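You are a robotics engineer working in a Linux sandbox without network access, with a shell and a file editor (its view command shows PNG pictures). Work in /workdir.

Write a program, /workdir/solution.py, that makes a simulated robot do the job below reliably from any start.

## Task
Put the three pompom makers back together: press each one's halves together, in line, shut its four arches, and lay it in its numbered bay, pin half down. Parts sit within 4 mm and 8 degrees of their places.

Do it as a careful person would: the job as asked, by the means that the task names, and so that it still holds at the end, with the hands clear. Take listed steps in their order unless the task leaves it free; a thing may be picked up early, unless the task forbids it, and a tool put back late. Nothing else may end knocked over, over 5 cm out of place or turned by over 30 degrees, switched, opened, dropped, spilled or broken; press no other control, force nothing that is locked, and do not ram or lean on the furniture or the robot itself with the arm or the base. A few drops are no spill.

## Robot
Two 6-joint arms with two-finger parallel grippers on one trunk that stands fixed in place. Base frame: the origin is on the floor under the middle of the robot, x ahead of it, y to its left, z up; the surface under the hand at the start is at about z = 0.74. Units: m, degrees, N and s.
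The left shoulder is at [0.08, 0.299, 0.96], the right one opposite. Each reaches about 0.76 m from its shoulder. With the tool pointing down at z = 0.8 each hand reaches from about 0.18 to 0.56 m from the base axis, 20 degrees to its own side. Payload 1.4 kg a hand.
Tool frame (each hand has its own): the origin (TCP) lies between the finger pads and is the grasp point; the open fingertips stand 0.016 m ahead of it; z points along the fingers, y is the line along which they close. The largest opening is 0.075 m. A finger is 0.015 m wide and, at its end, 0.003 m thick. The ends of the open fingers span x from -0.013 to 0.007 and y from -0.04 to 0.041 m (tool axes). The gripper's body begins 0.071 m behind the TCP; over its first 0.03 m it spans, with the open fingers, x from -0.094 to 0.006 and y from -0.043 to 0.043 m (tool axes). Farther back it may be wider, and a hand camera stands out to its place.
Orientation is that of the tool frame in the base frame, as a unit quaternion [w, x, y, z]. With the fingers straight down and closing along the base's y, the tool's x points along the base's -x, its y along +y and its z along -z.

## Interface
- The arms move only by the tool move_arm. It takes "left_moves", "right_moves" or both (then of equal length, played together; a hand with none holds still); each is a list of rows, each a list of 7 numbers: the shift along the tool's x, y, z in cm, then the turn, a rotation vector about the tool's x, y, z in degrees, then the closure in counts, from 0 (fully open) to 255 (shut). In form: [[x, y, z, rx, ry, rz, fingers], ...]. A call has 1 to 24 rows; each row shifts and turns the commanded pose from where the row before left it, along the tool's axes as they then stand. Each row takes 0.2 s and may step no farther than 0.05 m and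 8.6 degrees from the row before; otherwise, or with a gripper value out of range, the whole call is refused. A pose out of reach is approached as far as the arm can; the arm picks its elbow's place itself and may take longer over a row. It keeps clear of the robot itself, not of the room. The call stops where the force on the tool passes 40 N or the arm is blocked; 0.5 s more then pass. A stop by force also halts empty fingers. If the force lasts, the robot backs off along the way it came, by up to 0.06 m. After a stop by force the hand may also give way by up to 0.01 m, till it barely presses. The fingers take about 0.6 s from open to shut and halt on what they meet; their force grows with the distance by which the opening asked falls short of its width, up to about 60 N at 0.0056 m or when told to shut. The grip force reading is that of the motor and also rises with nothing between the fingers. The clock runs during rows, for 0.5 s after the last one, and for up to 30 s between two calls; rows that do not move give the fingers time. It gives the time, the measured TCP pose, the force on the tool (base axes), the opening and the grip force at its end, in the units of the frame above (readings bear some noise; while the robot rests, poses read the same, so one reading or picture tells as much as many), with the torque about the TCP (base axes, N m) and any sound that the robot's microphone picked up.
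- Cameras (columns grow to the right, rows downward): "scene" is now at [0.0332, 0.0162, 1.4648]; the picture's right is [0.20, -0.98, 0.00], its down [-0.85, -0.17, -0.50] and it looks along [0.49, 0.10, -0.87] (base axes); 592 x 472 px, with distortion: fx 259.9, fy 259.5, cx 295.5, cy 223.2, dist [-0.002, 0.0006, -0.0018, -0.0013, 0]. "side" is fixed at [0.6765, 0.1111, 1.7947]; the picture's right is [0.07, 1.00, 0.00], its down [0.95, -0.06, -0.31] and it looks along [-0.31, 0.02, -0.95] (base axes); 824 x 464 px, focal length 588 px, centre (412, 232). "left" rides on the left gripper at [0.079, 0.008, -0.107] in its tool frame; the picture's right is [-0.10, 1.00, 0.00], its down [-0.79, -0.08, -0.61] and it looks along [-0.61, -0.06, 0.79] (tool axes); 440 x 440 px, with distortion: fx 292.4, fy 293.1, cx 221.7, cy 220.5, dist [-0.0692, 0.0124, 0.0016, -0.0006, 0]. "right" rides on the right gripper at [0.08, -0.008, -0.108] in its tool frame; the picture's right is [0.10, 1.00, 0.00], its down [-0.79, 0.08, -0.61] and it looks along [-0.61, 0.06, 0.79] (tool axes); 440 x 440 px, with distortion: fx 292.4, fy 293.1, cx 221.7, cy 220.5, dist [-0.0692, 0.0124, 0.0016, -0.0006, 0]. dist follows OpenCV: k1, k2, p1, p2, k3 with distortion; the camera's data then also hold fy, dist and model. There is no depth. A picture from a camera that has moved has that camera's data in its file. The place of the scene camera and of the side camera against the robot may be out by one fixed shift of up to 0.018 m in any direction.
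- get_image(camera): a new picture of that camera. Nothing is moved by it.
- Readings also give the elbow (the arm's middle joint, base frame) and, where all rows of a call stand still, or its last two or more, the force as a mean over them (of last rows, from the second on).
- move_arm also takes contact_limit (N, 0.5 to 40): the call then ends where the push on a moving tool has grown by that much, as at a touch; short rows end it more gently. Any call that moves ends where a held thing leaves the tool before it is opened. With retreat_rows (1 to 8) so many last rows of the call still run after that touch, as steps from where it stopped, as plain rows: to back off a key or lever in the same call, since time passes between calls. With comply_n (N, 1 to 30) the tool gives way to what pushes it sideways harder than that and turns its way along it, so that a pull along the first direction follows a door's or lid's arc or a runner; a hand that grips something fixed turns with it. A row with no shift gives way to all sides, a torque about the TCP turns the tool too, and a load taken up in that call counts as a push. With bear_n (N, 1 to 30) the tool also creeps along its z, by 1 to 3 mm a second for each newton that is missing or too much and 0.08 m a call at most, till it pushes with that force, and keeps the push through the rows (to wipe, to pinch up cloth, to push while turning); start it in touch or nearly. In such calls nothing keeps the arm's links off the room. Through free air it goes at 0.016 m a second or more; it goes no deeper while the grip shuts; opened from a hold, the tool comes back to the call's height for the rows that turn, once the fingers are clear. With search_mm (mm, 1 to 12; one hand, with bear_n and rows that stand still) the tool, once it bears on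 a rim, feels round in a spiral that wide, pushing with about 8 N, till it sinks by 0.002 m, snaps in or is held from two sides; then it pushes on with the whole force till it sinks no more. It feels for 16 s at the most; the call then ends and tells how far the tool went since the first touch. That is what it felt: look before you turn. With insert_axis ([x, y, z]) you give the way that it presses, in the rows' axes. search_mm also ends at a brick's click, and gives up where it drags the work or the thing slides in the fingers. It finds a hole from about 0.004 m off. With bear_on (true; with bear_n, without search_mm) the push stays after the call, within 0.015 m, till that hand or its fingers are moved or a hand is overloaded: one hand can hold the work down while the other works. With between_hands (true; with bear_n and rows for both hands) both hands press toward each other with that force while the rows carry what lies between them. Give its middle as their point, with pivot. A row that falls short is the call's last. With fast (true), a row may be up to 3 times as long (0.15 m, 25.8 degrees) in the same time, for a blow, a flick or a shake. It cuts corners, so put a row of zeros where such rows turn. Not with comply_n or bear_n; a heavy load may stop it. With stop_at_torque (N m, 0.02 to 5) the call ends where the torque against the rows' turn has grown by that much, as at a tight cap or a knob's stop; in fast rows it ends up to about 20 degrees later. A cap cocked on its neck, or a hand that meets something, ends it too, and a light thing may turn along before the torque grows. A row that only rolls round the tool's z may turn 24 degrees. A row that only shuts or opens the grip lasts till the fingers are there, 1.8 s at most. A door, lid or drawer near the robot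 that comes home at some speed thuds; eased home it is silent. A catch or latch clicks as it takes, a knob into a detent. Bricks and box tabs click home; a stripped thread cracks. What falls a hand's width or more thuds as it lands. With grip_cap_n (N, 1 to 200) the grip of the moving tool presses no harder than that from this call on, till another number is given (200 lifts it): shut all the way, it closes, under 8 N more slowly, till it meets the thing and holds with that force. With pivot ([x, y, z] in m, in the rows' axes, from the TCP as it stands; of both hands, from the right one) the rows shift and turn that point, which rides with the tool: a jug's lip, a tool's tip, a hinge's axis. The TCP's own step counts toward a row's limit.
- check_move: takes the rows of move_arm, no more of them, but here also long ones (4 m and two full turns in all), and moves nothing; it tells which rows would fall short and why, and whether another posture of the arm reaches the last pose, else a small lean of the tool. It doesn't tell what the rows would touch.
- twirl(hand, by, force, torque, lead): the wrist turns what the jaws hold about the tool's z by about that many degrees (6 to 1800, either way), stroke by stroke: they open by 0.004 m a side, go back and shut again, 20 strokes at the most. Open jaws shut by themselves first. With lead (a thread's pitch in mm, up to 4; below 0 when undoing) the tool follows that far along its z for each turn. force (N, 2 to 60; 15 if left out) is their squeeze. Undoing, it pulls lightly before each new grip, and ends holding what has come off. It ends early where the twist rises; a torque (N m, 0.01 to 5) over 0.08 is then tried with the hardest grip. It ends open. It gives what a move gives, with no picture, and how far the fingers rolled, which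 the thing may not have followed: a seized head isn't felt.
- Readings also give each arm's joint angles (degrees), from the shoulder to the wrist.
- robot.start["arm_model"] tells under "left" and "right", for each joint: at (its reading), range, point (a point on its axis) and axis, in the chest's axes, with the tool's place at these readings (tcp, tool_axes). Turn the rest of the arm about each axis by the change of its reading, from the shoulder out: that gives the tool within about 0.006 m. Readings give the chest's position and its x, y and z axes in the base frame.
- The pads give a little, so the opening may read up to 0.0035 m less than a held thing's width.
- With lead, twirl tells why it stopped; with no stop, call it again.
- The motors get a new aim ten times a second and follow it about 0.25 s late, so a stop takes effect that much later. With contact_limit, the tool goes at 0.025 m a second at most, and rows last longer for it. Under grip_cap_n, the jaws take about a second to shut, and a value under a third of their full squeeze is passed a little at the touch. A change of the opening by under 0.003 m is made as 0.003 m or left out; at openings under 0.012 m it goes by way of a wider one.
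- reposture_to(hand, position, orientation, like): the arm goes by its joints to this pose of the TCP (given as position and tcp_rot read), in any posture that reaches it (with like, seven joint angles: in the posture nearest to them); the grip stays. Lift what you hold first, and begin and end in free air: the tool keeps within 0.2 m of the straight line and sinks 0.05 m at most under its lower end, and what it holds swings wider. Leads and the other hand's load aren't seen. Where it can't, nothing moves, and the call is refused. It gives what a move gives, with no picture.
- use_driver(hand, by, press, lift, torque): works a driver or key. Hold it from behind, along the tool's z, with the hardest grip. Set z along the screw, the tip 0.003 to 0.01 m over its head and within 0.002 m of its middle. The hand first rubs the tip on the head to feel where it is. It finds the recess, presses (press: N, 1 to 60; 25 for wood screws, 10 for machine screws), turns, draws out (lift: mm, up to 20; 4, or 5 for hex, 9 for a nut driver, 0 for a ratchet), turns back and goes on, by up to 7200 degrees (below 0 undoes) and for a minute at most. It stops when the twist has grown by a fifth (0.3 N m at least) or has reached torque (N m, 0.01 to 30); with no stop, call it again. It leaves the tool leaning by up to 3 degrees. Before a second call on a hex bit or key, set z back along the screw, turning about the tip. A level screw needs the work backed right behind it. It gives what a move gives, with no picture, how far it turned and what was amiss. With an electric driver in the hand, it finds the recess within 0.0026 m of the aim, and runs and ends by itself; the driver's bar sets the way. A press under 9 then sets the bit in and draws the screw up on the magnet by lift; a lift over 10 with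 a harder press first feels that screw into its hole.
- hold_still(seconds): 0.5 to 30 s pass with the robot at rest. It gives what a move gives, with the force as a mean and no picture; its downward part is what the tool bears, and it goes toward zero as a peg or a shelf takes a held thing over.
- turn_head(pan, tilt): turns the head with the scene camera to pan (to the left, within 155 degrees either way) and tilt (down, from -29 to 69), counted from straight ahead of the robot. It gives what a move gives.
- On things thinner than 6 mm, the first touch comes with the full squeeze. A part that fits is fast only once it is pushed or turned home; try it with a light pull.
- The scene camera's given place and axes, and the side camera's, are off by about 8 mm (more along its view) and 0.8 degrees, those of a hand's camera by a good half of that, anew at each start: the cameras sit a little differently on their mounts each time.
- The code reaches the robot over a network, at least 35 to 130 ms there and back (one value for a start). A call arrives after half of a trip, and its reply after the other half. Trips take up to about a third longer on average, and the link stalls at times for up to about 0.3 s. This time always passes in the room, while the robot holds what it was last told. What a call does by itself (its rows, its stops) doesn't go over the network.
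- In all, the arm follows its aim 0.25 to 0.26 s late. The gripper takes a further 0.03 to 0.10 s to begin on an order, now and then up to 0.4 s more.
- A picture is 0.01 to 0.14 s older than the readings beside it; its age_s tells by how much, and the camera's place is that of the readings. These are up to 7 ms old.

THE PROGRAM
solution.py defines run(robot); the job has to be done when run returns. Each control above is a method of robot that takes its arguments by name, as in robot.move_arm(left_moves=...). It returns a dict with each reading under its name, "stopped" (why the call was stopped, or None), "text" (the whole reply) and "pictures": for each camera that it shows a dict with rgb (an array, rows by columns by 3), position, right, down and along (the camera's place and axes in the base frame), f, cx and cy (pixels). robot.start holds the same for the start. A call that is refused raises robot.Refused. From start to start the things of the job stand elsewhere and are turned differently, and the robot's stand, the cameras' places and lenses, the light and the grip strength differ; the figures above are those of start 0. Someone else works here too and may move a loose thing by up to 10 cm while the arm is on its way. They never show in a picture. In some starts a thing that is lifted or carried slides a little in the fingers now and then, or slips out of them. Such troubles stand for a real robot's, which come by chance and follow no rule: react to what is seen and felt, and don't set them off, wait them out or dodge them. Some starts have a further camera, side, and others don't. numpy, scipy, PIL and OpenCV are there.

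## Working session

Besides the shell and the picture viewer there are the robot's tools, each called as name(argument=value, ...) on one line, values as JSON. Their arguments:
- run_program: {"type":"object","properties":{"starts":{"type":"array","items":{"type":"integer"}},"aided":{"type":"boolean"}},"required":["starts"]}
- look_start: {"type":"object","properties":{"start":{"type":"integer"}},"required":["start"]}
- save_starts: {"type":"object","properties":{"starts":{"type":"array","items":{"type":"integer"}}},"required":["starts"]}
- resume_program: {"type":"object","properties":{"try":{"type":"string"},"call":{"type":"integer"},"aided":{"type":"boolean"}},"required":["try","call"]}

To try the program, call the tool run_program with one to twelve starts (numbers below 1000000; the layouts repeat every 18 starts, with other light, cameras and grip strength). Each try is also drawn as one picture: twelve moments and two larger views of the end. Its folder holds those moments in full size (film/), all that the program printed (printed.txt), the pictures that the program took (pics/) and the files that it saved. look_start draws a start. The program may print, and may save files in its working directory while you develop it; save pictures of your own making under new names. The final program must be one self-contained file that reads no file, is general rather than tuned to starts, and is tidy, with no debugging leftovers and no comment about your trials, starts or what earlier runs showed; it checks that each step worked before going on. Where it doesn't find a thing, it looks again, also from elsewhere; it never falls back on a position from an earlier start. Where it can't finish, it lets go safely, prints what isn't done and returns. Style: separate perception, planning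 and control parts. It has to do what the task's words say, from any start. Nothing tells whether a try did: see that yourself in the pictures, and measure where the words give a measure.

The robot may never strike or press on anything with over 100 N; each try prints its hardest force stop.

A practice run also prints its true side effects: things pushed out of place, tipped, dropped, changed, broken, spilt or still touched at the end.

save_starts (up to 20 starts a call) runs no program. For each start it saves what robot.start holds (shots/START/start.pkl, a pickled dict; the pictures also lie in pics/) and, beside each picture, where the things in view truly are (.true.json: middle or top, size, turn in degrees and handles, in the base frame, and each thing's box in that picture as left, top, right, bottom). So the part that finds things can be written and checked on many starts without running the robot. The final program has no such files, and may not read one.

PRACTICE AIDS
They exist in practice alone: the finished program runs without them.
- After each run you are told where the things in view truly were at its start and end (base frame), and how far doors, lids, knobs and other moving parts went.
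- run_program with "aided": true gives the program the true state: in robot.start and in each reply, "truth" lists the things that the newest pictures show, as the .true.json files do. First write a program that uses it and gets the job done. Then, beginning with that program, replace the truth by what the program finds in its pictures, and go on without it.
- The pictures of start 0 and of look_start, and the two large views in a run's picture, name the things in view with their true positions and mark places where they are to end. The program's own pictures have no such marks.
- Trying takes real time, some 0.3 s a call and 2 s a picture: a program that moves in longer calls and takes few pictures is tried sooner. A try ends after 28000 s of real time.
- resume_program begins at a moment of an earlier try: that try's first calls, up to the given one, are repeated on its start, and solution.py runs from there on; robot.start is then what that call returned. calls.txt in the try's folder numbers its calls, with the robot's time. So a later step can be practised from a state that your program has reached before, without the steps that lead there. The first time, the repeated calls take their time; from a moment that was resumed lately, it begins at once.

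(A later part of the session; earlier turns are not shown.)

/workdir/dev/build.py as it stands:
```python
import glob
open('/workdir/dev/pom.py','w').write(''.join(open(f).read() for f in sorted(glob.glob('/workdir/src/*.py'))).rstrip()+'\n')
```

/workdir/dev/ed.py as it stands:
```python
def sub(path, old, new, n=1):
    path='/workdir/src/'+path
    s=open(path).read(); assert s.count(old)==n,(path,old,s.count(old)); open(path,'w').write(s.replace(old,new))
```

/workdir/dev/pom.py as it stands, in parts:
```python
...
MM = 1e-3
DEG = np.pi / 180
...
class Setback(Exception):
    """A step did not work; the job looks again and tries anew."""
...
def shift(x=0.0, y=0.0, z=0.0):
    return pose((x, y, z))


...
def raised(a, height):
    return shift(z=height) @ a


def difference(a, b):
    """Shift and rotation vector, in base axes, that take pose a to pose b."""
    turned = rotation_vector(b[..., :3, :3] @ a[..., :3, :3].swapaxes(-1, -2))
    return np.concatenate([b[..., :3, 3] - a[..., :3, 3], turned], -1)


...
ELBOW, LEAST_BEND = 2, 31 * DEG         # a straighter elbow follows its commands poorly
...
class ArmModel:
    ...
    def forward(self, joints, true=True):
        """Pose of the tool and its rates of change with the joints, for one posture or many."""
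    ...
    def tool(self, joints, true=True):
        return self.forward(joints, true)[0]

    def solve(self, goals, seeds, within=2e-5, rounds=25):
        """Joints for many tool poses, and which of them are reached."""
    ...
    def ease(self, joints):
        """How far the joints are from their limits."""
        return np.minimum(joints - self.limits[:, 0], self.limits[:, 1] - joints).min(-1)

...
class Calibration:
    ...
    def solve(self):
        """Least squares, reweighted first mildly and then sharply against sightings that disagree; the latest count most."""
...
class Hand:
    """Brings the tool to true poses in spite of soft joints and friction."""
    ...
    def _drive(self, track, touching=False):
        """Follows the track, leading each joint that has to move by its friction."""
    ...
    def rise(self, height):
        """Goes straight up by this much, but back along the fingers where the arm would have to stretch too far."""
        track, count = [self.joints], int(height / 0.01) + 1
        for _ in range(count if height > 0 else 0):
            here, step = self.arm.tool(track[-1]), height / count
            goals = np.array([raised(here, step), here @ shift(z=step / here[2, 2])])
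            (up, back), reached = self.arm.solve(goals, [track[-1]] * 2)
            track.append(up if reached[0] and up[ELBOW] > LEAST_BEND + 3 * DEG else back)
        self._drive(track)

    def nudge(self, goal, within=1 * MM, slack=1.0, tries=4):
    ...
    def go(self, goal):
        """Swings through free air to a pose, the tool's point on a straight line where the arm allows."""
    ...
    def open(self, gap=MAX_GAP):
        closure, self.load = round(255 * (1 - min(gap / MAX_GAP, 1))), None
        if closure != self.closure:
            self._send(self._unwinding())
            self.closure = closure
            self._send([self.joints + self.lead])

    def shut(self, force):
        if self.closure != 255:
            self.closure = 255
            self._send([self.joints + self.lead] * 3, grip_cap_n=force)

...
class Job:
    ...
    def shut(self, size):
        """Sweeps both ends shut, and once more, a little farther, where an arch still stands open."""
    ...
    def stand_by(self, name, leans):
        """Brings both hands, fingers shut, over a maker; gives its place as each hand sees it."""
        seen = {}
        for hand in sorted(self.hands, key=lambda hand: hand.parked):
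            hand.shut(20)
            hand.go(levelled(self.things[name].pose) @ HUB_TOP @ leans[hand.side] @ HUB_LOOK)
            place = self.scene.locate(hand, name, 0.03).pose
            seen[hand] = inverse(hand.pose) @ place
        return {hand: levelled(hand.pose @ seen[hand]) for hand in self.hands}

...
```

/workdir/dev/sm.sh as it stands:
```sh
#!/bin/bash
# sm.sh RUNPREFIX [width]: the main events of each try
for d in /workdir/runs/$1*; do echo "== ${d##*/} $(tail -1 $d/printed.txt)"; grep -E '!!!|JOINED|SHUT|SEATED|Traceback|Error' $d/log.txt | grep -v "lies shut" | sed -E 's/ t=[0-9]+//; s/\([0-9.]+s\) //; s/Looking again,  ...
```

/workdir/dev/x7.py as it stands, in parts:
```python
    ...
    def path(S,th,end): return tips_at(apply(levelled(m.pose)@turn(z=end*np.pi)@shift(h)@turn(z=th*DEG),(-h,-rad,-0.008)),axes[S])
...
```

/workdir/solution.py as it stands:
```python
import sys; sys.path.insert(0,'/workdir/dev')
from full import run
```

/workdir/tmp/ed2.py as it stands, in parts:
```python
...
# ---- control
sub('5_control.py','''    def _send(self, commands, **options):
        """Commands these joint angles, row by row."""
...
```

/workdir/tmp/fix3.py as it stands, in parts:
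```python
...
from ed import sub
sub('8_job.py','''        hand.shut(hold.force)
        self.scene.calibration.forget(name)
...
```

```bash
cd /workdir; awk '/^#[0-9]+ /{n=substr($1,2)+0} n>=79 && n<=88' runs/037_start158/calls_full.txt | grep -E '^#|right_position|right_finger|right_joint|right_contact|reach|short' | cut -c1-200; grep -n "def solve" -A32 src/4_calib.py; grep -n "def reach" -A16 src/4_calib.py
```

```text
#79 move_arm {'right_moves': 5} stopped=None
right_position: [0.4417, -0.036, 0.8162]
right_contact_force: [-6.3, -6.3, -0.1]
right_finger_gap: 0.0265
right_joint angles: [43.7, 63.8, 0.0, 48.2, 78.3, 100.6, -80.3]
#80 move_arm {'right_moves': 3} stopped=None
right_position: [0.4463, -0.0283, 0.7967]
right_contact_force: [-0.4, -0.9, 0.2]
right_finger_gap: 0.0265
right_joint angles: [44.2, 74.6, 0.0, 32.1, 86.8, 101.1, -80.6]
#81 move_arm {'right_moves': 5} stopped=None
right_position: [0.4469, -0.0303, 0.787]
right_contact_force: [3.8, 3.5, 0.6]
right_finger_gap: 0.0265
right_joint angles: [44.2, 73.7, 0.0, 36.1, 83.4, 101.8, -80.7]
#82 move_arm {'right_moves': 1} stopped=None
right_position: [0.4469, -0.0305, 0.7871]
right_contact_force: [4.9, 4.6, 1.4]
right_finger_gap: 0.0265
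right_joint angles: [44.2, 73.7, 0.0, 36.1, 83.4, 101.8, -80.7]
#83 move_arm {'right_moves': 1} stopped=None
right_position: [0.4461, -0.0312, 0.7853]
right_contact_force: [0.4, -0.1, 0.8]
right_finger_gap: 0.0417
right_joint angles: [44.2, 73.7, 0.0, 36.6, 83.1, 101.8, -80.7]
#84 move_arm {'right_moves': 6} stopped=None
right_position: [0.4373, -0.0294, 0.7822]
right_contact_force: [-3.7, -5.5, 1.9]
right_finger_gap: 0.0417
right_joint angles: [45.1, 76.6, 0.0, 32.1, 87.2, 101.7, -79.7]
#85 move_arm {'right_moves': 1} stopped=None
right_position: [0.4368, -0.0291, 0.7818]
right_contact_force: [-3.6, -4.4, 0.3]
right_finger_gap: 0.0746
right_joint angles: [45.2, 76.8, 0.0, 32.0, 87.4, 101.8, -79.7]
#86 get_image {'camera': 'right'} stopped=None
#87 move_arm {'right_moves': 3, 'grip_cap_n': 20} stopped=None
right_position: [0.4348, -0.0295, 0.7778]
right_contact_force: [-2.6, -2.9, 0.5]
right_finger_gap: 0.0094
right_joint angles: [45.3, 77.2, 0.0, 32.0, 87.3, 101.6, -79.7]
#88 move_arm {'right_moves': 24} stopped=None
right_position: [0.4447, -0.067, 0.8236]
right_contact_force: [9.2, 3.3, -1.1]
right_finger_gap: 0.0092
right_joint angles: [23.9, 51.5, 0.0, 67.7, 56.5, 64.5, -20.9]
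49:    def solve(self, goals, seeds, within=2e-5, rounds=25):
50-        """Joints for many tool poses, and which of them are reached."""
51-        joints, pending = np.array(seeds, float), np.arange(len(goals))
52-        for _ in range(rounds):
53-            if not len(pending):
54-                break
55-            tools, rates = self.forward(joints[pending])
56-            errors = difference(tools, goals[pending])
57-            far = np.abs(errors).max(1) > within
58-            pending, rates, errors = pending[far], rates[far], errors[far, :, None]
59-            steps = np.linalg.solve(rates.swapaxes(1, 2) @ rates + 1e-5 * np.eye(6), rates.swapaxes(1, 2) @ errors)[..., 0]
60-            steps *= np.minimum(1, 0.5 / np.abs(steps).max(1, keepdims=True))
61-            joints[pending] = np.clip(joints[pending] + steps, *self.limits.T)
62-        return joints, ~np.isin(np.arange(len(goals)), pending)
63-
64-    def posture(self, goals):
65-        """A first guess of the joints for these tool poses."""
66-        outward = goals[:, :2, 3] - 0.2 * goals[:, :2, 2] - self.points[0, :2]
67-        bearing = np.arctan2(outward[:, 1], outward[:, 0])
68-        seeds = np.tile(EASY_POSTURE, (len(goals), 1))
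69-        seeds[:, 0] = bearing * self.axes[0, 2]
70-        seeds[:, 5] = wrap(bearing - heading_of(goals)) * (self.axes[5] @ self.tool_at_rest[:3, 2])
71-        return seeds
72-
73-    def reach(self, goal, seed=None):
74-        """Joints for one tool pose."""
75-        joints, reached = self.solve(goal[None], self.posture(goal[None]) if seed is None else [seed])
76-        if not reached[0]:
77-            raise Setback("a place is out of reach")
78-        return joints[0]
79-
80-    def ease(self, joints):
81-        """How far the joints are from their limits."""
--
171:    def solve(self):
172-        """Least squares, reweighted first mildly and then sharply against sightings that disagree; the latest count most."""
173-        landmarks, first = dict.fromkeys(record.landmark for record in self.records), len(self.arms) * len(ArmModel.SPREAD)
174-        slots = {landmark: first + 3 * index + np.arange(3) for index, landmark in enumerate(landmarks)}
175-        count, freshness = first + 3 * len(slots), 0.5 + 0.5 * 0.8 ** np.arange(len(self.records))[::-1, None]
176-        weights = np.ones((len(self.records), 6))
177-        for sharpness in (0.5, 1):
178-            firm, firm_rates = self._firm_equations(count)
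179-            misfits, rates = self._sighting_equations(slots, count)
180-            for _ in range(10):
181-                roots = np.sqrt(weights * freshness)
182-                rows = np.r_[firm_rates, (rates * roots[..., None]).reshape(-1, count)]
183-                change = -np.linalg.solve(rows.T @ rows, rows.T @ np.r_[firm, (misfits * roots).ravel()])
184-                left = np.cumsum((misfits + rates @ change) ** 2, 1)[:, [2, 2, 2, 5, 5, 5]]
185-                weights = (1 + left / 9) ** -sharpness
186-            for arm in self.arms:
187-                arm.errors = arm.errors + change[self._slot(arm)]
188-            for landmark, slot in slots.items():
189-                landmark.pose = displaced(landmark.pose, change[slot] @ np.eye(6)[self.FREE])
73:    def reach(self, goal, seed=None):
74-        """Joints for one tool pose."""
75-        joints, reached = self.solve(goal[None], self.posture(goal[None]) if seed is None else [seed])
76-        if not reached[0]:
77-            raise Setback("a place is out of reach")
78-        return joints[0]
79-
80-    def ease(self, joints):
81-        """How far the joints are from their limits."""
82-        return np.minimum(joints - self.limits[:, 0], self.limits[:, 1] - joints).min(-1)
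83-
84-    def mount(self):
85-        return displaced(self.given_mount, self.errors[self.CAMERA])
86-
87-    def camera(self, joints):
88-        return self.tool(joints) @ self.mount()
89-
```

```bash
cd /workdir; sed -n 1,48p src/4_calib.py; cat dev/ed.py; grep -n "rise" dev/*.py | grep -v pom.py | head
```

```text
# =============================================================================================
# Calibration: where the hands and their cameras truly are
# =============================================================================================

MOVING_JOINTS = [0, 1, 3, 4, 5, 6]
ELBOW, LEAST_BEND = 2, 31 * DEG         # a straighter elbow follows its commands poorly
EASY_POSTURE = np.array([0, 20, 90, 60, 90, 0]) * DEG


class ArmModel:
    """Kinematics of one arm, as read and as corrected by the errors estimated so far."""

    OFFSETS, GAINS, BASE, CAMERA = slice(0, 6), slice(6, 12), slice(12, 18), slice(18, 24)
    SPREAD = np.r_[np.array([1.5, 2, 2, 4, 2.5, 2.5]) * DEG, [0.002, 0.008, 0.008, 0.01, 0.005, 0.003],
                   [0.015] * 3, [0.5 * DEG] * 3, [0.005] * 3, [0.5 * DEG] * 3]

    def __init__(self, start, side):
        model = start["arm_model"][side]
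        chest = pose(start["chest position"], np.array(start["chest axes"]).T)
        self.rest = np.array(model["at"])[MOVING_JOINTS] * DEG
        self.limits = np.array(model["range"])[MOVING_JOINTS] * DEG
        self.limits[ELBOW, 0] = LEAST_BEND
        self.points = apply(chest, np.array(model["point"])[MOVING_JOINTS])
        self.axes = np.array(model["axis"])[MOVING_JOINTS] @ chest[:3, :3].T
        self.axes /= np.linalg.norm(self.axes, axis=1)[:, None]
        self.tool_at_rest = chest @ pose(model["tcp"], Rotation.from_matrix(np.array(model["tool_axes"]).T).as_matrix())
        self.twists = np.zeros((6, 4, 4))
        self.twists[:, :3, :3], self.twists[:, :3, 3] = np.cross(np.eye(3), self.axes[:, None]), np.cross(self.points, self.axes)
        self.errors = np.zeros(len(self.SPREAD))
        self.given_mount = inverse(self.tool(self.rest, False)) @ camera_pose(start["pictures"][side])

    def forward(self, joints, true=True):
        """Pose of the tool and its rates of change with the joints, for one posture or many."""
        errors = self.errors * true
        swings = (joints - self.rest + errors[self.OFFSETS] + errors[self.GAINS] * (joints - EASY_POSTURE))[..., None, None]
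        steps = np.eye(4) + np.sin(swings) * self.twists + (1 - np.cos(swings)) * (self.twists @ self.twists)
        links = [displaced(pose(self.points[0]), errors[self.BASE]) @ pose(-self.points[0])]
        for joint in range(6):
            links.append(links[-1] @ steps[..., joint, :, :])
        tool, links = links[-1] @ self.tool_at_rest, np.stack(links[1:], -3)
        axes = (links[..., :3, :3] @ self.axes[..., None])[..., 0]
        levers = tool[..., None, :3, 3] - (links[..., :3, :3] @ self.points[..., None])[..., 0] - links[..., :3, 3]
        return tool, np.concatenate([np.cross(axes, levers), axes], -1).swapaxes(-1, -2)

    def tool(self, joints, true=True):
        return self.forward(joints, true)[0]

def sub(path, old, new, n=1):
    path='/workdir/src/'+path
    s=open(path).read(); assert s.count(old)==n,(path,old,s.count(old)); open(path,'w').write(s.replace(old,new))
dev/dv.py:35:    ids,_=rasterise((px[ok]+0.5)*2-0.5,dep[ok],im.shape[1],im.shape[0]); L=np.r_[lab[ok],0][ids]
dev/t5.py:13:def mk(slide,rise,hs=0.3,stages=NEAR_BY_SHADE):
dev/t5.py:15:        def both(s): return fit_bodies(view,[anchor,held],(),stages,[freedom(anchor,slide*MM,rise*MM,0.005,0.01,FIRM),freedom_in_grip(held,s)])
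dev/t7.py:18:                try: fit,=best_fits(view,[g],[freedom(g,slide=3*MM,rise=2*MM,tilt=0.03,spin=0.05,swing=0.02)],[NEAR_BY_SHADE,NEAR_BY_COLOUR],still,0.86)
dev/t8.py:18:                try: fit,=best_fits(view,[g],[freedom(g,slide=3*MM,rise=2*MM,tilt=0.03,spin=0.05,swing=0.02)],[NEAR_BY_SHADE,NEAR_BY_COLOUR],still,0.86)
```

```bash
cd /workdir; export OMP_NUM_THREADS=1; python - <<'E'
import sys; sys.path.insert(0,'dev')
from ed import sub
sub('5_control.py','''        """Goes straight up by this much, but back along the fingers where the arm would have to stretch too far."""
        track, count = [self.joints], int(height / 0.01) + 1
        for _ in range(count if height > 0 else 0):
            here, step = self.arm.tool(track[-1]), height / count
            goals = np.array([raised(here, step), here @ shift(z=step / here[2, 2])])
            (up, back), reached = self.arm.solve(goals, [track[-1]] * 2)
            track.append(up if reached[0] and up[ELBOW] > LEAST_BEND + 3 * DEG else back)
        self._drive(track)
''','''        """Goes straight up by this much; an arm that is all but stretched keeps its elbow still and lets the tool lean."""
        track, count, weights = [self.joints], int(height / 0.01) + 1, np.repeat([1, 0.05], 3)[:, None]
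        for _ in range(count if height > 0 else 0):
            free = (np.arange(6) != ELBOW) | (track[-1][ELBOW] > LEAST_BEND + 7 * DEG)
            rates = self.arm.forward(track[-1])[1] * weights * free
            track.append(np.clip(track[-1] + np.linalg.pinv(rates)[:, 2] * height / count, *self.arm.limits.T))
        self._drive(track)
''')
sub('8_job.py','''            hand.shut(20)
            hand.go(levelled''','''            hand.shut(20)
            if hand.gap > 3 * MM:
                raise Setback(f"the {hand.side} hand's fingers have caught on something")
            hand.go(levelled''')
E
python dev/build.py; python - <<'E'
import sys,pickle,glob; sys.path.insert(0,'/workdir/dev')
import numpy as np
from pom import *
st=pickle.load(open(sorted(glob.glob('/workdir/shots/*/start.pkl'))[0],'rb'))
class R: start=st
h=Hand(R,'right')
print(h.arm.limits/DEG)
for j in ([44.2,73.7,36.6,83.1,101.8,-80.7],[43.7,63.8,48.2,78.3,100.6,-80.3],[10,70,40,30,90,0],[10,60,50,30,90,0],[10,30,100,60,90,0]):
    h.joints=np.array(j)*DEG
    out=[]
    h._drive=lambda t: out.append(t)
    h.rise(0.055)
    t=np.array(out[0]); T=h.arm.tool(t)
    print(np.round(t[-1]/DEG,1), np.round(difference(T[0],T[-1])/[MM,MM,MM,DEG,DEG,DEG],1))
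E
```

```text
[[-148.  173.]
 [ -88.  118.]
 [  31.  175.]
 [ -88.   88.]
 [   2.  178.]
 [-118.  118.]]
[ 44.3  67.2  36.6  87.8 102.  -81.3] [-0.6 -0.6 54.9  1.1 -1.2  0.7]
[ 43.7  62.3  38.5  88.  100.6 -80.3] [ 3.5  3.4 53.9  1.  -1.   0. ]
[10.  65.3 37.5 35.5 90.  -0. ] [-0.8 -0.1 54.9  0.3 -1.6  0. ]
[10.  59.5 38.4 42.1 90.  -0. ] [-0.9 -0.2 55.   0.  -0.   0. ]
[10.  25.6 93.3 71.1 90.   0. ] [-0.8 -0.1 55.2 -0.   0.   0. ]
```

```bash
cd /workdir; export OMP_NUM_THREADS=1; python - <<'E'
import sys; sys.path.insert(0,'dev')
from ed import sub
sub('5_control.py','''an arm that is all but stretched keeps its elbow still and lets the tool lean."""''','''an arm near its limits keeps its wrist still and lets the tool lean."""''')
sub('5_control.py','''free = (np.arange(6) != ELBOW) | (track[-1][ELBOW] > LEAST_BEND + 7 * DEG)''','''free = (np.arange(6) != WRIST) | (self.arm.ease(track[-1]) > 7 * DEG)''')
sub('4_calib.py','''ELBOW, LEAST_BEND = 2, 31 * DEG         # a straighter elbow follows its commands poorly''','''ELBOW, WRIST = 2, 3
LEAST_BEND = 31 * DEG                   # a straighter elbow follows its commands poorly''')
E
python dev/build.py; python - <<'E'
import sys,pickle,glob; sys.path.insert(0,'/workdir/dev')
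import numpy as np
from pom import *
st=pickle.load(open(sorted(glob.glob('/workdir/shots/*/start.pkl'))[0],'rb'))
class R: start=st
h=Hand(R,'right')
for j in ([44.2,73.7,36.6,83.1,101.8,-80.7],[45.2,76.8,32,87.4,101.8,-79.7],[43.7,63.8,48.2,78.3,100.6,-80.3],[10,70,40,30,90,0],[10,70,33,30,90,0],[10,70,33,50,50,0],[10,60,50,30,90,0],[10,30,100,60,90,0],[10,30,100,60,90,115]):
    h.joints=np.array(j)*DEG
    out=[]
    h._drive=lambda t: out.append(t)
    h.rise(0.055)
    t=np.array(out[0]); T=h.arm.tool(t)
    print(np.round(t[-1]/DEG,1), np.round(difference(T[0],T[-1])/[MM,MM,MM,DEG,DEG,DEG],1), np.round(difference(T[0],T[2])/[MM,MM,MM,DEG,DEG,DEG],1))
E
```

```text
[ 44.3  63.8  43.1  83.1 102.1 -81.7] [-0.8 -0.8 54.7  2.2 -2.4  1.1] [-0.3 -0.3 18.2  0.6 -0.7  0.3]
[ 45.3  66.6  39.1  87.4 102.1 -80.6] [-0.8 -0.8 54.7  2.  -2.1  1.1] [-0.3 -0.3 18.3  0.6 -0.6  0.3]
[ 43.8  56.6  48.9  81.6 100.9 -81.1] [-0.7 -0.7 54.7  1.9 -2.2  0.9] [-0.2 -0.2 18.4  0.  -0.   0. ]
[10.  65.1 37.9 35.2 90.  -0. ] [-0.8 -0.1 54.9  0.3 -1.7  0. ] [-0.2 -0.  18.3 -0.   0.   0. ]
[10.  63.2 36.1 30.  90.  -0. ] [-0.9 -0.2 54.7  0.6 -3.6  0. ] [-0.3 -0.1 18.3  0.2 -1.1  0. ]
[ 9.9 62.5 36.4 50.  50.3  2.5] [-0.8 -0.1 54.8  1.1 -2.4 -1.9] [-0.3 -0.  18.3  0.3 -0.7 -0.6]
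[10.  59.5 38.4 42.1 90.  -0. ] [-0.9 -0.2 55.   0.  -0.   0. ] [-0.3 -0.  18.3  0.  -0.   0. ]
[10.  25.6 93.3 71.1 90.   0. ] [-0.8 -0.1 55.2 -0.   0.   0. ] [-0.3 -0.  18.4  0.   0.  -0. ]
[  9.6  18.5 103.5  60.   89.2 114.9] [-1.2 -0.2 53.8  2.2 -7.7 -0.4] [-0.4 -0.1 18.   0.7 -2.5 -0.1]
```

run_program(starts=[158,119,122,127,130,131], aided=true)

```text
start 158: the program ran to its end; ended at 971 s after 554 calls; force stops 0; side effects: none; picture: runs/038_start158/film.png
truly, at the start (base frame, m): pin half middle [0.452, 0.174, 0.762], turned -129.0 degrees; pin half middle [0.581, 0.377, 0.762], turned 11.0 degrees; pin half middle [0.521, 0.282, 0.762], turned 6.0 degrees; socket half middle [0.533, -0.423, 0.757], turned 93.0 degrees; socket half middle [0.571, -0.153, 0.757], turned -172.0 degrees; socket half middle [0.582, -0.245, 0.757], turned -169.0 degrees; white first upper arch middle [0.532, -0.368, 0.759], turned to 166.0 degrees (shut 0.0, open 180.0); white second upper arch middle [0.538, -0.477, 0.749], turned to 171.0 degrees (shut 0.0, open 180.0); blue first upper arch middle [0.508, -0.263, 0.754], turned to 170.0 degrees (shut 0.0, open 180.0); blue second lower arch middle [0.446, 0.271, 0.761], turned to 170.0 degrees (shut 0.0, open 180.0); teal second lower arch middle [0.517, 0.363, 0.76], turned to 169.0 degrees (shut 0.0, open 180.0); teal first upper arch middle [0.506, -0.163, 0.754], turned to 168.0 degrees (shut 0.0, open 180.0); white second lower arch middle [0.487, 0.217, 0.76], turned to 168.0 degrees (shut 0.0, open 180.0); pompom kit box middle [0.444, -0.759, 0.758], turned 3.0 degrees; white first lower arch middle [0.418, 0.13, 0.76], turned to 172.0 degrees (shut 0.0, open 180.0)
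truly, at the end (base frame, m): pin half middle [0.641, 0.09, 0.77], turned 178.0 degrees; pin half middle [0.641, 0.028, 0.77], turned 0.0 degrees; pin half middle [0.639, -0.045, 0.77], turned -1.0 degrees; socket half middle [0.641, 0.09, 0.782], turned 179.0 degrees; socket half middle [0.641, 0.028, 0.782], turned 0.0 degrees; socket half middle [0.639, -0.045, 0.782], turned 180.0 degrees; pompom kit box middle [0.444, -0.759, 0.758], turned 3.0 degrees
truly, parts that move: white first upper arch turns from 0 (shut) to 180 (open) degrees: 166 at the start, -0 to 166 on the way, 0 at the end; white second upper arch turns from 0 (shut) to 180 (open) degrees: 171 at the start, -0 to 171 on the way, 0 at the end; blue first upper arch turns from 0 (shut) to 180 (open) degrees: 170 at the start, -0 to 170 on the way, 0 at the end; blue second lower arch turns from 0 (shut) to 180 (open) degrees: 170 at the start, -0 to 170 on the way, 0 at the end; teal second lower arch turns from 0 (shut) to 180 (open) degrees: 169 at the start, -0 to 169 on the way, 0 at the end; teal first upper arch turns from 0 (shut) to 180 (open) degrees: 168 at the start, -0 to 168 on the way, 0 at the end; white second lower arch turns from 0 (shut) to 180 (open) degrees: 168 at the start, 0 to 168 on the way, 0 at the end; white first lower arch turns from 0 (shut) to 180 (open) degrees: 172 at the start, -0 to 172 on the way, 0 at the end
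#554 The 38 mm maker lies shut in its bay.
#554 The 48 mm maker lies shut in its bay.
#554 The 58 mm maker lies shut in its bay.
cpu 170 s, 554 calls, 954 s real, clock 971, rss 350 MB

start 119: the program ran to its end; ended at 963 s after 525 calls; force stops 0; side effects: none; picture: runs/038_start119/film.png
truly, at the start (base frame, m): pin half middle [0.396, -0.05, 0.762], turned -7.0 degrees; pin half middle [0.434, 0.219, 0.762], turned -149.0 degrees; pin half middle [0.471, 0.132, 0.762], turned 6.0 degrees; socket half middle [0.486, -0.561, 0.757], turned -102.0 degrees; socket half middle [0.447, -0.244, 0.757], turned 130.0 degrees; socket half middle [0.422, -0.463, 0.757], turned -84.0 degrees; blue first upper arch middle [0.433, -0.538, 0.754], turned to 170.0 degrees (shut 0.0, open 180.0); blue second upper arch middle [0.412, -0.388, 0.754], turned to 169.0 degrees (shut 0.0, open 180.0); teal first lower arch middle [0.379, 0.183, 0.76], turned to 170.0 degrees (shut 0.0, open 180.0); teal second lower arch middle [0.489, 0.254, 0.76], turned to 169.0 degrees (shut 0.0, open 180.0); white second upper arch middle [0.496, -0.507, 0.754], turned to 171.0 degrees (shut 0.0, open 180.0); white first upper arch middle [0.474, -0.615, 0.754], turned to 166.0 degrees (shut 0.0, open 180.0); blue second lower arch middle [0.396, 0.121, 0.761], turned to 170.0 degrees (shut 0.0, open 180.0); teal second upper arch middle [0.49, -0.293, 0.754], turned to 170.0 degrees (shut 0.0, open 180.0); teal first upper arch middle [0.404, -0.194, 0.754], turned to 168.0 degrees (shut 0.0, open 180.0); blue first lower arch middle [0.546, 0.142, 0.761], turned to 168.0 degrees (shut 0.0, open 180.0)
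truly, at the end (base frame, m): pin half middle [0.589, -0.058, 0.77], turned -2.0 degrees; pin half middle [0.588, -0.122, 0.77], turned 0.0 degrees; pin half middle [0.59, -0.196, 0.77], turned 0.0 degrees; socket half middle [0.589, -0.058, 0.782], turned -1.0 degrees; socket half middle [0.588, -0.122, 0.782], turned 179.0 degrees; socket half middle [0.59, -0.196, 0.782], turned 0.0 degrees
truly, parts that move: blue first upper arch turns from 0 (shut) to 180 (open) degrees: 170 at the start, -0 to 170 on the way, 0 at the end; blue second upper arch turns from 0 (shut) to 180 (open) degrees: 169 at the start, 0 to 169 on the way, 0 at the end; teal first lower arch turns from 0 (shut) to 180 (open) degrees: 170 at the start, -0 to 170 on the way, 0 at the end; teal second lower arch turns from 0 (shut) to 180 (open) degrees: 169 at the start, -0 to 169 on the way, 0 at the end; white second upper arch turns from 0 (shut) to 180 (open) degrees: 171 at the start, 0 to 171 on the way, 0 at the end; white first upper arch turns from 0 (shut) to 180 (open) degrees: 166 at the start, -0 to 166 on the way, 0 at the end; blue second lower arch turns from 0 (shut) to 180 (open) degrees: 170 at the start, -0 to 170 on the way, -0 at the end; teal second upper arch turns from 0 (shut) to 180 (open) degrees: 170 at the start, -0 to 170.2 on the way, 0 at the end
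#525 The 38 mm maker lies shut in its bay.
#525 The 48 mm maker lies shut in its bay.
#525 The 58 mm maker lies shut in its bay.
cpu 152 s, 525 calls, 952 s real, clock 963, rss 381 MB

start 122: the program ran to its end; ended at 993 s after 542 calls; force stops 0; side effects: none; picture: runs/038_start122/film.png
truly, at the start (base frame, m): pin half middle [0.452, 0.174, 0.762], turned -129.0 degrees; pin half middle [0.581, 0.377, 0.762], turned 11.0 degrees; pin half middle [0.521, 0.282, 0.762], turned 6.0 degrees; socket half middle [0.533, -0.423, 0.757], turned 93.0 degrees; socket half middle [0.571, -0.153, 0.757], turned -172.0 degrees; socket half middle [0.582, -0.245, 0.757], turned -169.0 degrees; white first upper arch middle [0.532, -0.368, 0.759], turned to 166.0 degrees (shut 0.0, open 180.0); white second upper arch middle [0.538, -0.477, 0.749], turned to 171.0 degrees (shut 0.0, open 180.0); blue first upper arch middle [0.508, -0.263, 0.754], turned to 170.0 degrees (shut 0.0, open 180.0); blue second lower arch middle [0.446, 0.271, 0.761], turned to 170.0 degrees (shut 0.0, open 180.0); teal second lower arch middle [0.517, 0.363, 0.76], turned to 169.0 degrees (shut 0.0, open 180.0); teal first upper arch middle [0.506, -0.163, 0.754], turned to 168.0 degrees (shut 0.0, open 180.0); white second lower arch middle [0.487, 0.217, 0.76], turned to 168.0 degrees (shut 0.0, open 180.0); pompom kit box middle [0.444, -0.759, 0.758], turned 3.0 degrees; white first lower arch middle [0.418, 0.13, 0.76], turned to 172.0 degrees (shut 0.0, open 180.0)
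truly, at the end (base frame, m): pin half middle [0.641, 0.091, 0.77], turned -3.0 degrees; pin half middle [0.642, 0.028, 0.77], turned -1.0 degrees; pin half middle [0.641, -0.044, 0.77], turned -2.0 degrees; socket half middle [0.641, 0.091, 0.782], turned 178.0 degrees; socket half middle [0.642, 0.028, 0.782], turned 179.0 degrees; socket half middle [0.641, -0.044, 0.782], turned -2.0 degrees; pompom kit box middle [0.444, -0.759, 0.758], turned 3.0 degrees
truly, parts that move: white first upper arch turns from 0 (shut) to 180 (open) degrees: 166 at the start, -0 to 166 on the way, 0 at the end; white second upper arch turns from 0 (shut) to 180 (open) degrees: 171 at the start, -0 to 171 on the way, 0 at the end; blue first upper arch turns from 0 (shut) to 180 (open) degrees: 170 at the start, -0 to 170 on the way, 0 at the end; blue second lower arch turns from 0 (shut) to 180 (open) degrees: 170 at the start, -0 to 170 on the way, 0 at the end; teal second lower arch turns from 0 (shut) to 180 (open) degrees: 169 at the start, -0 to 169.1 on the way, 0 at the end; teal first upper arch turns from 0 (shut) to 180 (open) degrees: 168 at the start, -0 to 168 on the way, 0 at the end; white second lower arch turns from 0 (shut) to 180 (open) degrees: 168 at the start, -0 to 168 on the way, 0 at the end; white first lower arch turns from 0 (shut) to 180 (open) degrees: 172 at the start, -0 to 172 on the way, 0 at the end
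#542 The 38 mm maker lies shut in its bay.
#542 The 48 mm maker lies shut in its bay.
#542 The 58 mm maker lies shut in its bay.
cpu 194 s, 542 calls, 1019 s real, clock 993, rss 356 MB

start 127: the program ran to its end; ended at 982 s after 516 calls; force stops 0; side effects: none; picture: runs/038_start127/film.png
truly, at the start (base frame, m): pin half middle [0.367, 0.062, 0.762], turned -167.0 degrees; pin half middle [0.403, 0.371, 0.758], turned 7.0 degrees; pin half middle [0.395, 0.179, 0.762], turned 32.0 degrees; socket half middle [0.352, -0.153, 0.757], turned 143.0 degrees; socket half middle [0.399, -0.305, 0.757], turned -159.0 degrees; socket half middle [0.394, -0.463, 0.757], turned -145.0 degrees; blue second lower arch middle [0.333, 0.136, 0.761], turned to 170.0 degrees (shut 0.0, open 180.0); white first upper arch middle [0.308, -0.119, 0.754], turned to 166.0 degrees (shut 0.0, open 180.0); white first lower arch middle [0.314, 0.048, 0.76], turned to 172.0 degrees (shut 0.0, open 180.0); white second upper arch middle [0.397, -0.185, 0.754], turned to 171.0 degrees (shut 0.0, open 180.0); white second lower arch middle [0.421, 0.075, 0.76], turned to 168.0 degrees (shut 0.0, open 180.0); blue first lower arch middle [0.458, 0.221, 0.761], turned to 168.0 degrees (shut 0.0, open 180.0); work board middle [0.436, -0.08, 0.744], turned -90.0 degrees; teal first upper arch middle [0.338, -0.329, 0.754], turned to 168.0 degrees (shut 0.0, open 180.0); teal second upper arch middle [0.459, -0.279, 0.754], turned to 170.0 degrees (shut 0.0, open 180.0); teal second lower arch middle [0.338, 0.362, 0.762], turned to 168.7 degrees (shut 0.0, open 180.0)
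truly, at the end (base frame, m): pin half middle [0.539, -0.009, 0.77], turned 179.0 degrees; pin half middle [0.54, -0.073, 0.77], turned 0.0 degrees; pin half middle [0.541, -0.147, 0.77], turned 179.0 degrees; socket half middle [0.539, -0.009, 0.782], turned 180.0 degrees; socket half middle [0.54, -0.073, 0.782], turned -1.0 degrees; socket half middle [0.541, -0.147, 0.782], turned -1.0 degrees
truly, parts that move: blue second lower arch turns from 0 (shut) to 180 (open) degrees: 170 at the start, -0 to 170 on the way, 0 at the end; white first upper arch turns from 0 (shut) to 180 (open) degrees: 166 at the start, -0 to 166 on the way, 0 at the end; white first lower arch turns from 0 (shut) to 180 (open) degrees: 172 at the start, -0 to 172 on the way, 0 at the end; white second upper arch turns from 0 (shut) to 180 (open) degrees: 171 at the start, -0 to 171 on the way, 0 at the end; white second lower arch turns from 0 (shut) to 180 (open) degrees: 168 at the start, -0 to 168 on the way, 0 at the end; blue first lower arch turns from 0 (shut) to 180 (open) degrees: 168 at the start, -0 to 168 on the way, 0 at the end; teal first upper arch turns from 0 (shut) to 180 (open) degrees: 168 at the start, -0 to 168 on the way, 0 at the end; teal second upper arch turns from 0 (shut) to 180 (open) degrees: 170 at the start, -0 to 171.2 on the way, 0 at the end
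#516 The 38 mm maker lies shut in its bay.
#516 The 48 mm maker lies shut in its bay.
#516 The 58 mm maker lies shut in its bay.
cpu 163 s, 516 calls, 982 s real, clock 982, rss 367 MB

start 130: the program ran to its end; ended at 985 s after 543 calls; force stops 0; side effects: none; picture: runs/038_start130/film.png
truly, at the start (base frame, m): pin half middle [0.334, 0.143, 0.762], turned -43.0 degrees; pin half middle [0.415, 0.343, 0.762], turned 136.0 degrees; pin half middle [0.351, 0.241, 0.762], turned 126.0 degrees; socket half middle [0.39, -0.426, 0.757], turned 7.0 degrees; socket half middle [0.333, -0.047, 0.757], turned 69.0 degrees; socket half middle [0.427, -0.31, 0.757], turned -158.0 degrees; teal second upper arch middle [0.311, -0.109, 0.754], turned to 170.0 degrees (shut 0.0, open 180.0); blue second lower arch middle [0.398, 0.182, 0.761], turned to 170.0 degrees (shut 0.0, open 180.0); blue first lower arch middle [0.305, 0.301, 0.761], turned to 168.0 degrees (shut 0.0, open 180.0); white second lower arch middle [0.294, 0.18, 0.76], turned to 168.0 degrees (shut 0.0, open 180.0); teal first upper arch middle [0.356, 0.014, 0.754], turned to 168.0 degrees (shut 0.0, open 180.0); teal second lower arch middle [0.463, 0.298, 0.76], turned to 169.0 degrees (shut 0.0, open 180.0); teal first lower arch middle [0.367, 0.387, 0.76], turned to 170.0 degrees (shut 0.0, open 180.0); white first lower arch middle [0.376, 0.107, 0.76], turned to 172.0 degrees (shut 0.0, open 180.0); work board middle [0.436, -0.08, 0.744], turned -90.0 degrees; maker holder middle [0.53, -0.083, 0.759], turned -90.0 degrees
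truly, at the end (base frame, m): pin half middle [0.539, -0.008, 0.77], turned 0.0 degrees; pin half middle [0.539, -0.072, 0.77], turned 180.0 degrees; pin half middle [0.539, -0.147, 0.77], turned -180.0 degrees; socket half middle [0.539, -0.008, 0.782], turned 0.0 degrees; socket half middle [0.539, -0.072, 0.782], turned 0.0 degrees; socket half middle [0.539, -0.147, 0.782], turned 0.0 degrees
truly, parts that move: teal second upper arch turns from 0 (shut) to 180 (open) degrees: 170 at the start, 0 to 171 on the way, 0 at the end; blue second lower arch turns from 0 (shut) to 180 (open) degrees: 170 at the start, -0 to 170 on the way, 0 at the end; blue first lower arch turns from 0 (shut) to 180 (open) degrees: 168 at the start, -0 to 168 on the way, 0 at the end; white second lower arch turns from 0 (shut) to 180 (open) degrees: 168 at the start, -0 to 168 on the way, 0 at the end; teal first upper arch turns from 0 (shut) to 180 (open) degrees: 168 at the start, -0 to 168 on the way, 0 at the end; teal second lower arch turns from 0 (shut) to 180 (open) degrees: 169 at the start, -0 to 169 on the way, 0 at the end; teal first lower arch turns from 0 (shut) to 180 (open) degrees: 170 at the start, -0 to 170 on the way, 0 at the end; white first lower arch turns from 0 (shut) to 180 (open) degrees: 172 at the start, -0 to 172 on the way, 0 at the end
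#543 The 38 mm maker lies shut in its bay.
#543 The 48 mm maker lies shut in its bay.
#543 The 58 mm maker lies shut in its bay.
cpu 176 s, 543 calls, 1029 s real, clock 985, rss 357 MB

start 131: the program ran to its end; ended at 1012 s after 546 calls; force stops 0; side effects: none; picture: runs/038_start131/film.png
truly, at the start (base frame, m): pin half middle [0.283, 0.133, 0.762], turned 125.0 degrees; pin half middle [0.38, 0.453, 0.762], turned 154.0 degrees; pin half middle [0.416, 0.329, 0.762], turned -16.0 degrees; socket half middle [0.444, -0.372, 0.757], turned 157.0 degrees; socket half middle [0.405, -0.15, 0.757], turned -10.0 degrees; socket half middle [0.34, -0.259, 0.757], turned 177.0 degrees; white second lower arch middle [0.315, 0.088, 0.76], turned to 168.0 degrees (shut 0.0, open 180.0); teal second upper arch middle [0.34, -0.141, 0.754], turned to 170.0 degrees (shut 0.0, open 180.0); work board middle [0.386, 0.02, 0.744], turned -90.0 degrees; white first lower arch middle [0.25, 0.177, 0.76], turned to 172.0 degrees (shut 0.0, open 180.0); blue second lower arch middle [0.342, 0.347, 0.761], turned to 170.0 degrees (shut 0.0, open 180.0); maker holder middle [0.48, 0.017, 0.759], turned -90.0 degrees; blue first lower arch middle [0.489, 0.31, 0.761], turned to 168.0 degrees (shut 0.0, open 180.0); blue first upper arch middle [0.264, -0.258, 0.754], turned to 170.0 degrees (shut 0.0, open 180.0); teal first upper arch middle [0.47, -0.16, 0.754], turned to 168.0 degrees (shut 0.0, open 180.0); teal second lower arch middle [0.439, 0.426, 0.76], turned to 169.0 degrees (shut 0.0, open 180.0)
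truly, at the end (base frame, m): pin half middle [0.488, 0.091, 0.77], turned 180.0 degrees; pin half middle [0.49, 0.027, 0.77], turned -1.0 degrees; pin half middle [0.489, -0.046, 0.77], turned 0.0 degrees; socket half middle [0.488, 0.091, 0.782], turned 180.0 degrees; socket half middle [0.49, 0.027, 0.782], turned 0.0 degrees; socket half middle [0.489, -0.046, 0.782], turned 179.0 degrees; pompom kit box middle [0.294, -0.759, 0.758], turned 3.0 degrees; white first upper arch middle [0.485, 0.097, 0.779], turned to 0.0 degrees (shut 0.0, open 180.0)
truly, parts that move: white second lower arch turns from 0 (shut) to 180 (open) degrees: 168 at the start, -0 to 168 on the way, 0 at the end; teal second upper arch turns from 0 (shut) to 180 (open) degrees: 170 at the start, -0 to 170 on the way, 0 at the end; white first lower arch turns from 0 (shut) to 180 (open) degrees: 172 at the start, -0 to 172 on the way, 0 at the end; blue second lower arch turns from 0 (shut) to 180 (open) degrees: 170 at the start, -0 to 170 on the way, 0 at the end; blue first lower arch turns from 0 (shut) to 180 (open) degrees: 168 at the start, -0 to 168 on the way, 0 at the end; blue first upper arch turns from 0 (shut) to 180 (open) degrees: 170 at the start, -0 to 170.5 on the way, 0 at the end; teal first upper arch turns from 0 (shut) to 180 (open) degrees: 168 at the start, 0 to 169.9 on the way, 0 at the end; teal second lower arch turns from 0 (shut) to 180 (open) degrees: 169 at the start, -0 to 169 on the way, 0 at the end
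#546 The 38 mm maker lies shut in its bay.
#546 The 48 mm maker lies shut in its bay.
#546 The 58 mm maker lies shut in its bay.
cpu 151 s, 546 calls, 1018 s real, clock 1012, rss 371 MB
```

```bash
cd /workdir; dev/sm.sh 038
```

```text
== 038_start119 cpu 152 s, 525 calls, 952 s real, clock 963, rss 381 MB
#166 SEATED 38 bay [0. 0.33 1. ] -2 tt0 [0, 0, 0, 0] [0. 0. 1. 1.]
#329 SEATED 48 bay [-1. 1. 1.] 0 tt0 [0, 0, 0, 0] [ 0. 0.33 1. -1. ]
#505 SEATED 58 bay [1. 0.67 1. ] 0 tt0 [0, 0, 0, 0] [0. 0.33 1. 0. ]
== 038_start122 cpu 194 s, 542 calls, 1019 s real, clock 993, rss 356 MB
#164 SEATED 38 bay [ 1. -1. 1.] -2 tt1 [0, 0, 0, 0] [0. 0.33 1. 1. ]
#371 SEATED 48 bay [ 2. -0.33 1. ] -1 tt0 [0, 0, 0, 0] [0. 0. 1. 1.]
#522 SEATED 58 bay [1. 2.33 1. ] -2 tt0 [0, 0, 0, 0] [0. 0. 1. 0.]
== 038_start127 cpu 163 s, 516 calls, 982 s real, clock 982, rss 367 MB
#166 SEATED 38 bay [0. 1.33 1. ] -1 tt0 [0, 0, 0, 0] [0. 0. 1. 1.]
#311 SEATED 48 bay [1. 1. 1.] 0 tt0 [0, 0, 0, 0] [ 0. 0.33 1. -1. ]
#495 SEATED 58 bay [2. 1.33 1. ] -1 tt0 [0, 0, 0, 0] [0. 0. 1. 0.]
== 038_start130 cpu 176 s, 543 calls, 1029 s real, clock 985, rss 357 MB
#190 SEATED 38 bay [0. 1. 1.] 0 tt0 [0, 0, 0, 0] [0. 0. 1. 0.]
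#360 SEATED 48 bay [0. 1.33 1. ] 0 tt0 [0, 0, 0, 0] [0. 0. 1. 0.]
#523 SEATED 58 bay [0. 0. 1.] 0 tt0 [0, 0, 0, 0] [0. 0. 1. 0.]
== 038_start131 cpu 151 s, 546 calls, 1018 s real, clock 1012, rss 371 MB
#194 SEATED 38 bay [-1. 0. 1.] 0 tt0 [0, 0, 0, 0] [0. 0. 1. 0.]
#377 SEATED 48 bay [1. 0.33 1. ] -1 tt0 [0, 0, 0, 0] [0. 0. 1. 1.]
#527 SEATED 58 bay [-0. 0.67 1. ] 0 tt0 [0, 0, 0, 0] [ 0. 0. 1. -1.]
== 038_start158 cpu 170 s, 554 calls, 954 s real, clock 971, rss 350 MB
#196 SEATED 38 bay [ 2. -0.67 1. ] -2 tt0 [0, 0, 0, 0] [0. 0. 1. 1.]
#358 SEATED 48 bay [2. 1. 1.] 0 tt0 [0, 0, 0, 0] [0. 0. 1. 0.]
#534 SEATED 58 bay [0. 1.67 1. ] -1 tt0 [0, 0, 0, 0] [-0. 0. 1. 1.]
```

View /workdir/runs/038_start158/film.png

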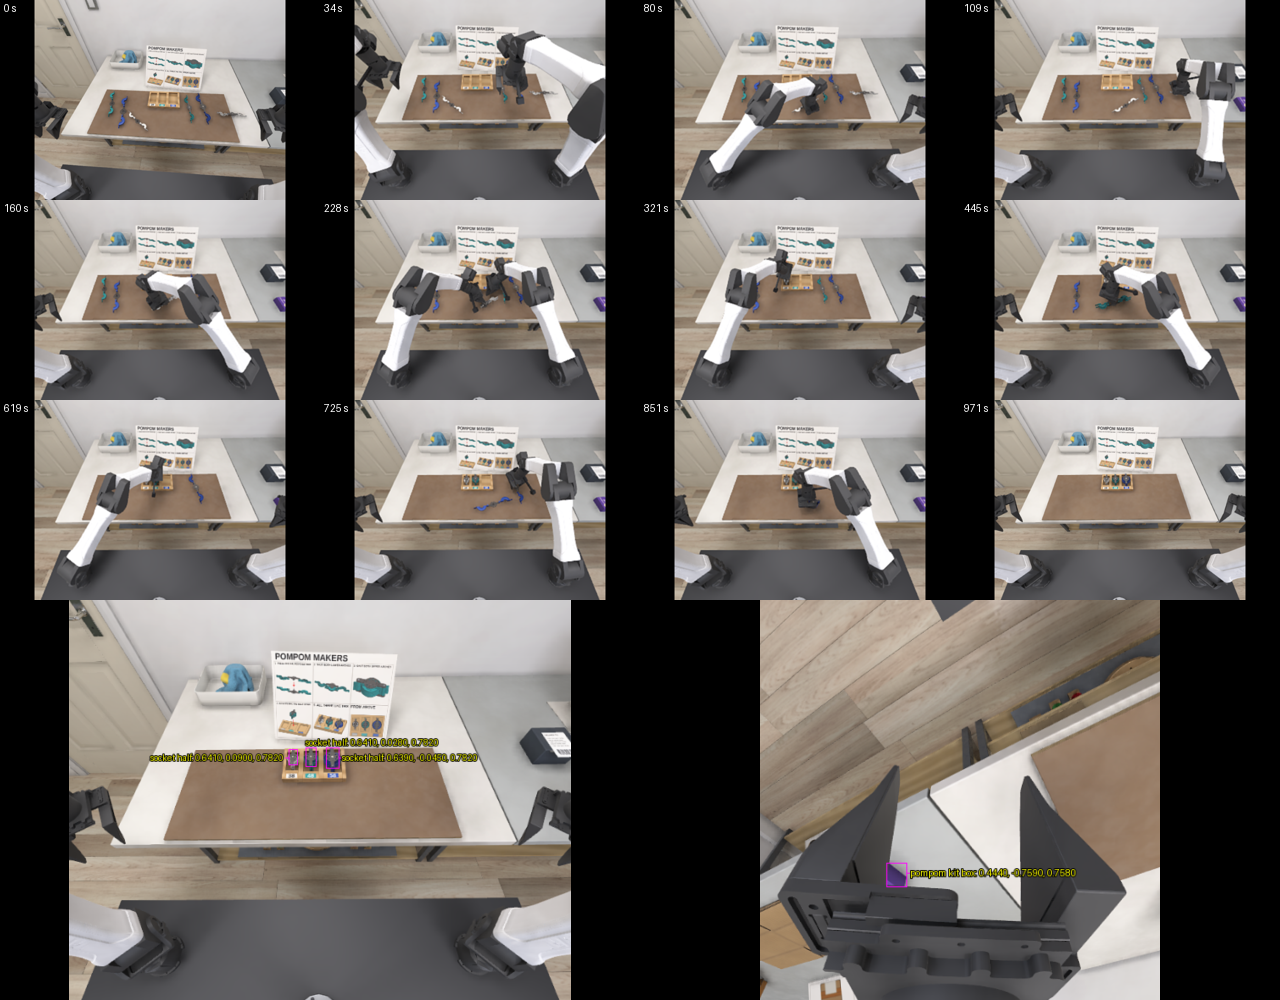

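```bash
cd /workdir; python dev/build.py; cp dev/pom.py solution.py; cp solution.py tmp/sol_039.py; wc solution.py; sed -n 1,60p solution.py; grep -n -i -E 'truth|open\(["'"'"']|pickle|json|start [0-9]|debug|TODO|imwrite' solution.py; python -m pyflakes solution.py 2>&1 | head; awk 'length>130' solution.py | wc -l
```

```text
  2282  13520 116965 solution.py
"""Reassembles three pompom makers and lays each in its numbered bay.

Parts of this file: geometry, shapes, perception, calibration, control, planning, job.
Lengths are in metres and angles in radians, unless a name or a comment says otherwise.
Poses are 4 x 4 matrices in the base frame.
"""
from dataclasses import dataclass, replace
from functools import lru_cache
from itertools import islice, product

import cv2
import numpy as np
from scipy import sparse
from scipy.spatial import cKDTree
from scipy.spatial.transform import Rotation

MM = 1e-3
DEG = np.pi / 180
SIZES = (38, 48, 58)
BOARD_TOP = 0.749
TIP = 0.016                     # fingertips ahead of the TCP
MAX_GAP = 0.075


class Setback(Exception):
    """A step did not work; the job looks again and tries anew."""


# =============================================================================================
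# Geometry
# =============================================================================================

def rotation(vector):
    return cv2.Rodrigues(np.asarray(vector, float))[0]


def rotation_vector(matrix):
    return Rotation.from_matrix(matrix[..., :3, :3]).as_rotvec()


def pose(position=(0, 0, 0), axes=np.eye(3)):
    result = np.eye(4)
    result[:3, :3], result[:3, 3] = axes, position
    return result


def shift(x=0.0, y=0.0, z=0.0):
    return pose((x, y, z))


def turn(x=0.0, y=0.0, z=0.0):
    return pose(axes=rotation((x, y, z)))


def level(x, y, z, yaw):
    return shift(x, y, z) @ turn(z=yaw)


def inverse(a):
    return pose(-a[:3, :3].T @ a[:3, 3], a[:3, :3].T)
2207:        todo = [size for size in SIZES if size not in self.seated]
2209:        at_hand = [size for size in todo if (size, "maker") in seen or {(size, "pin"), (size, "socket")} <= seen]
2210:        if not at_hand or at_hand != todo and self.setbacks_in_a_row < 3:
python3.13: No module named pyflakes
0
```

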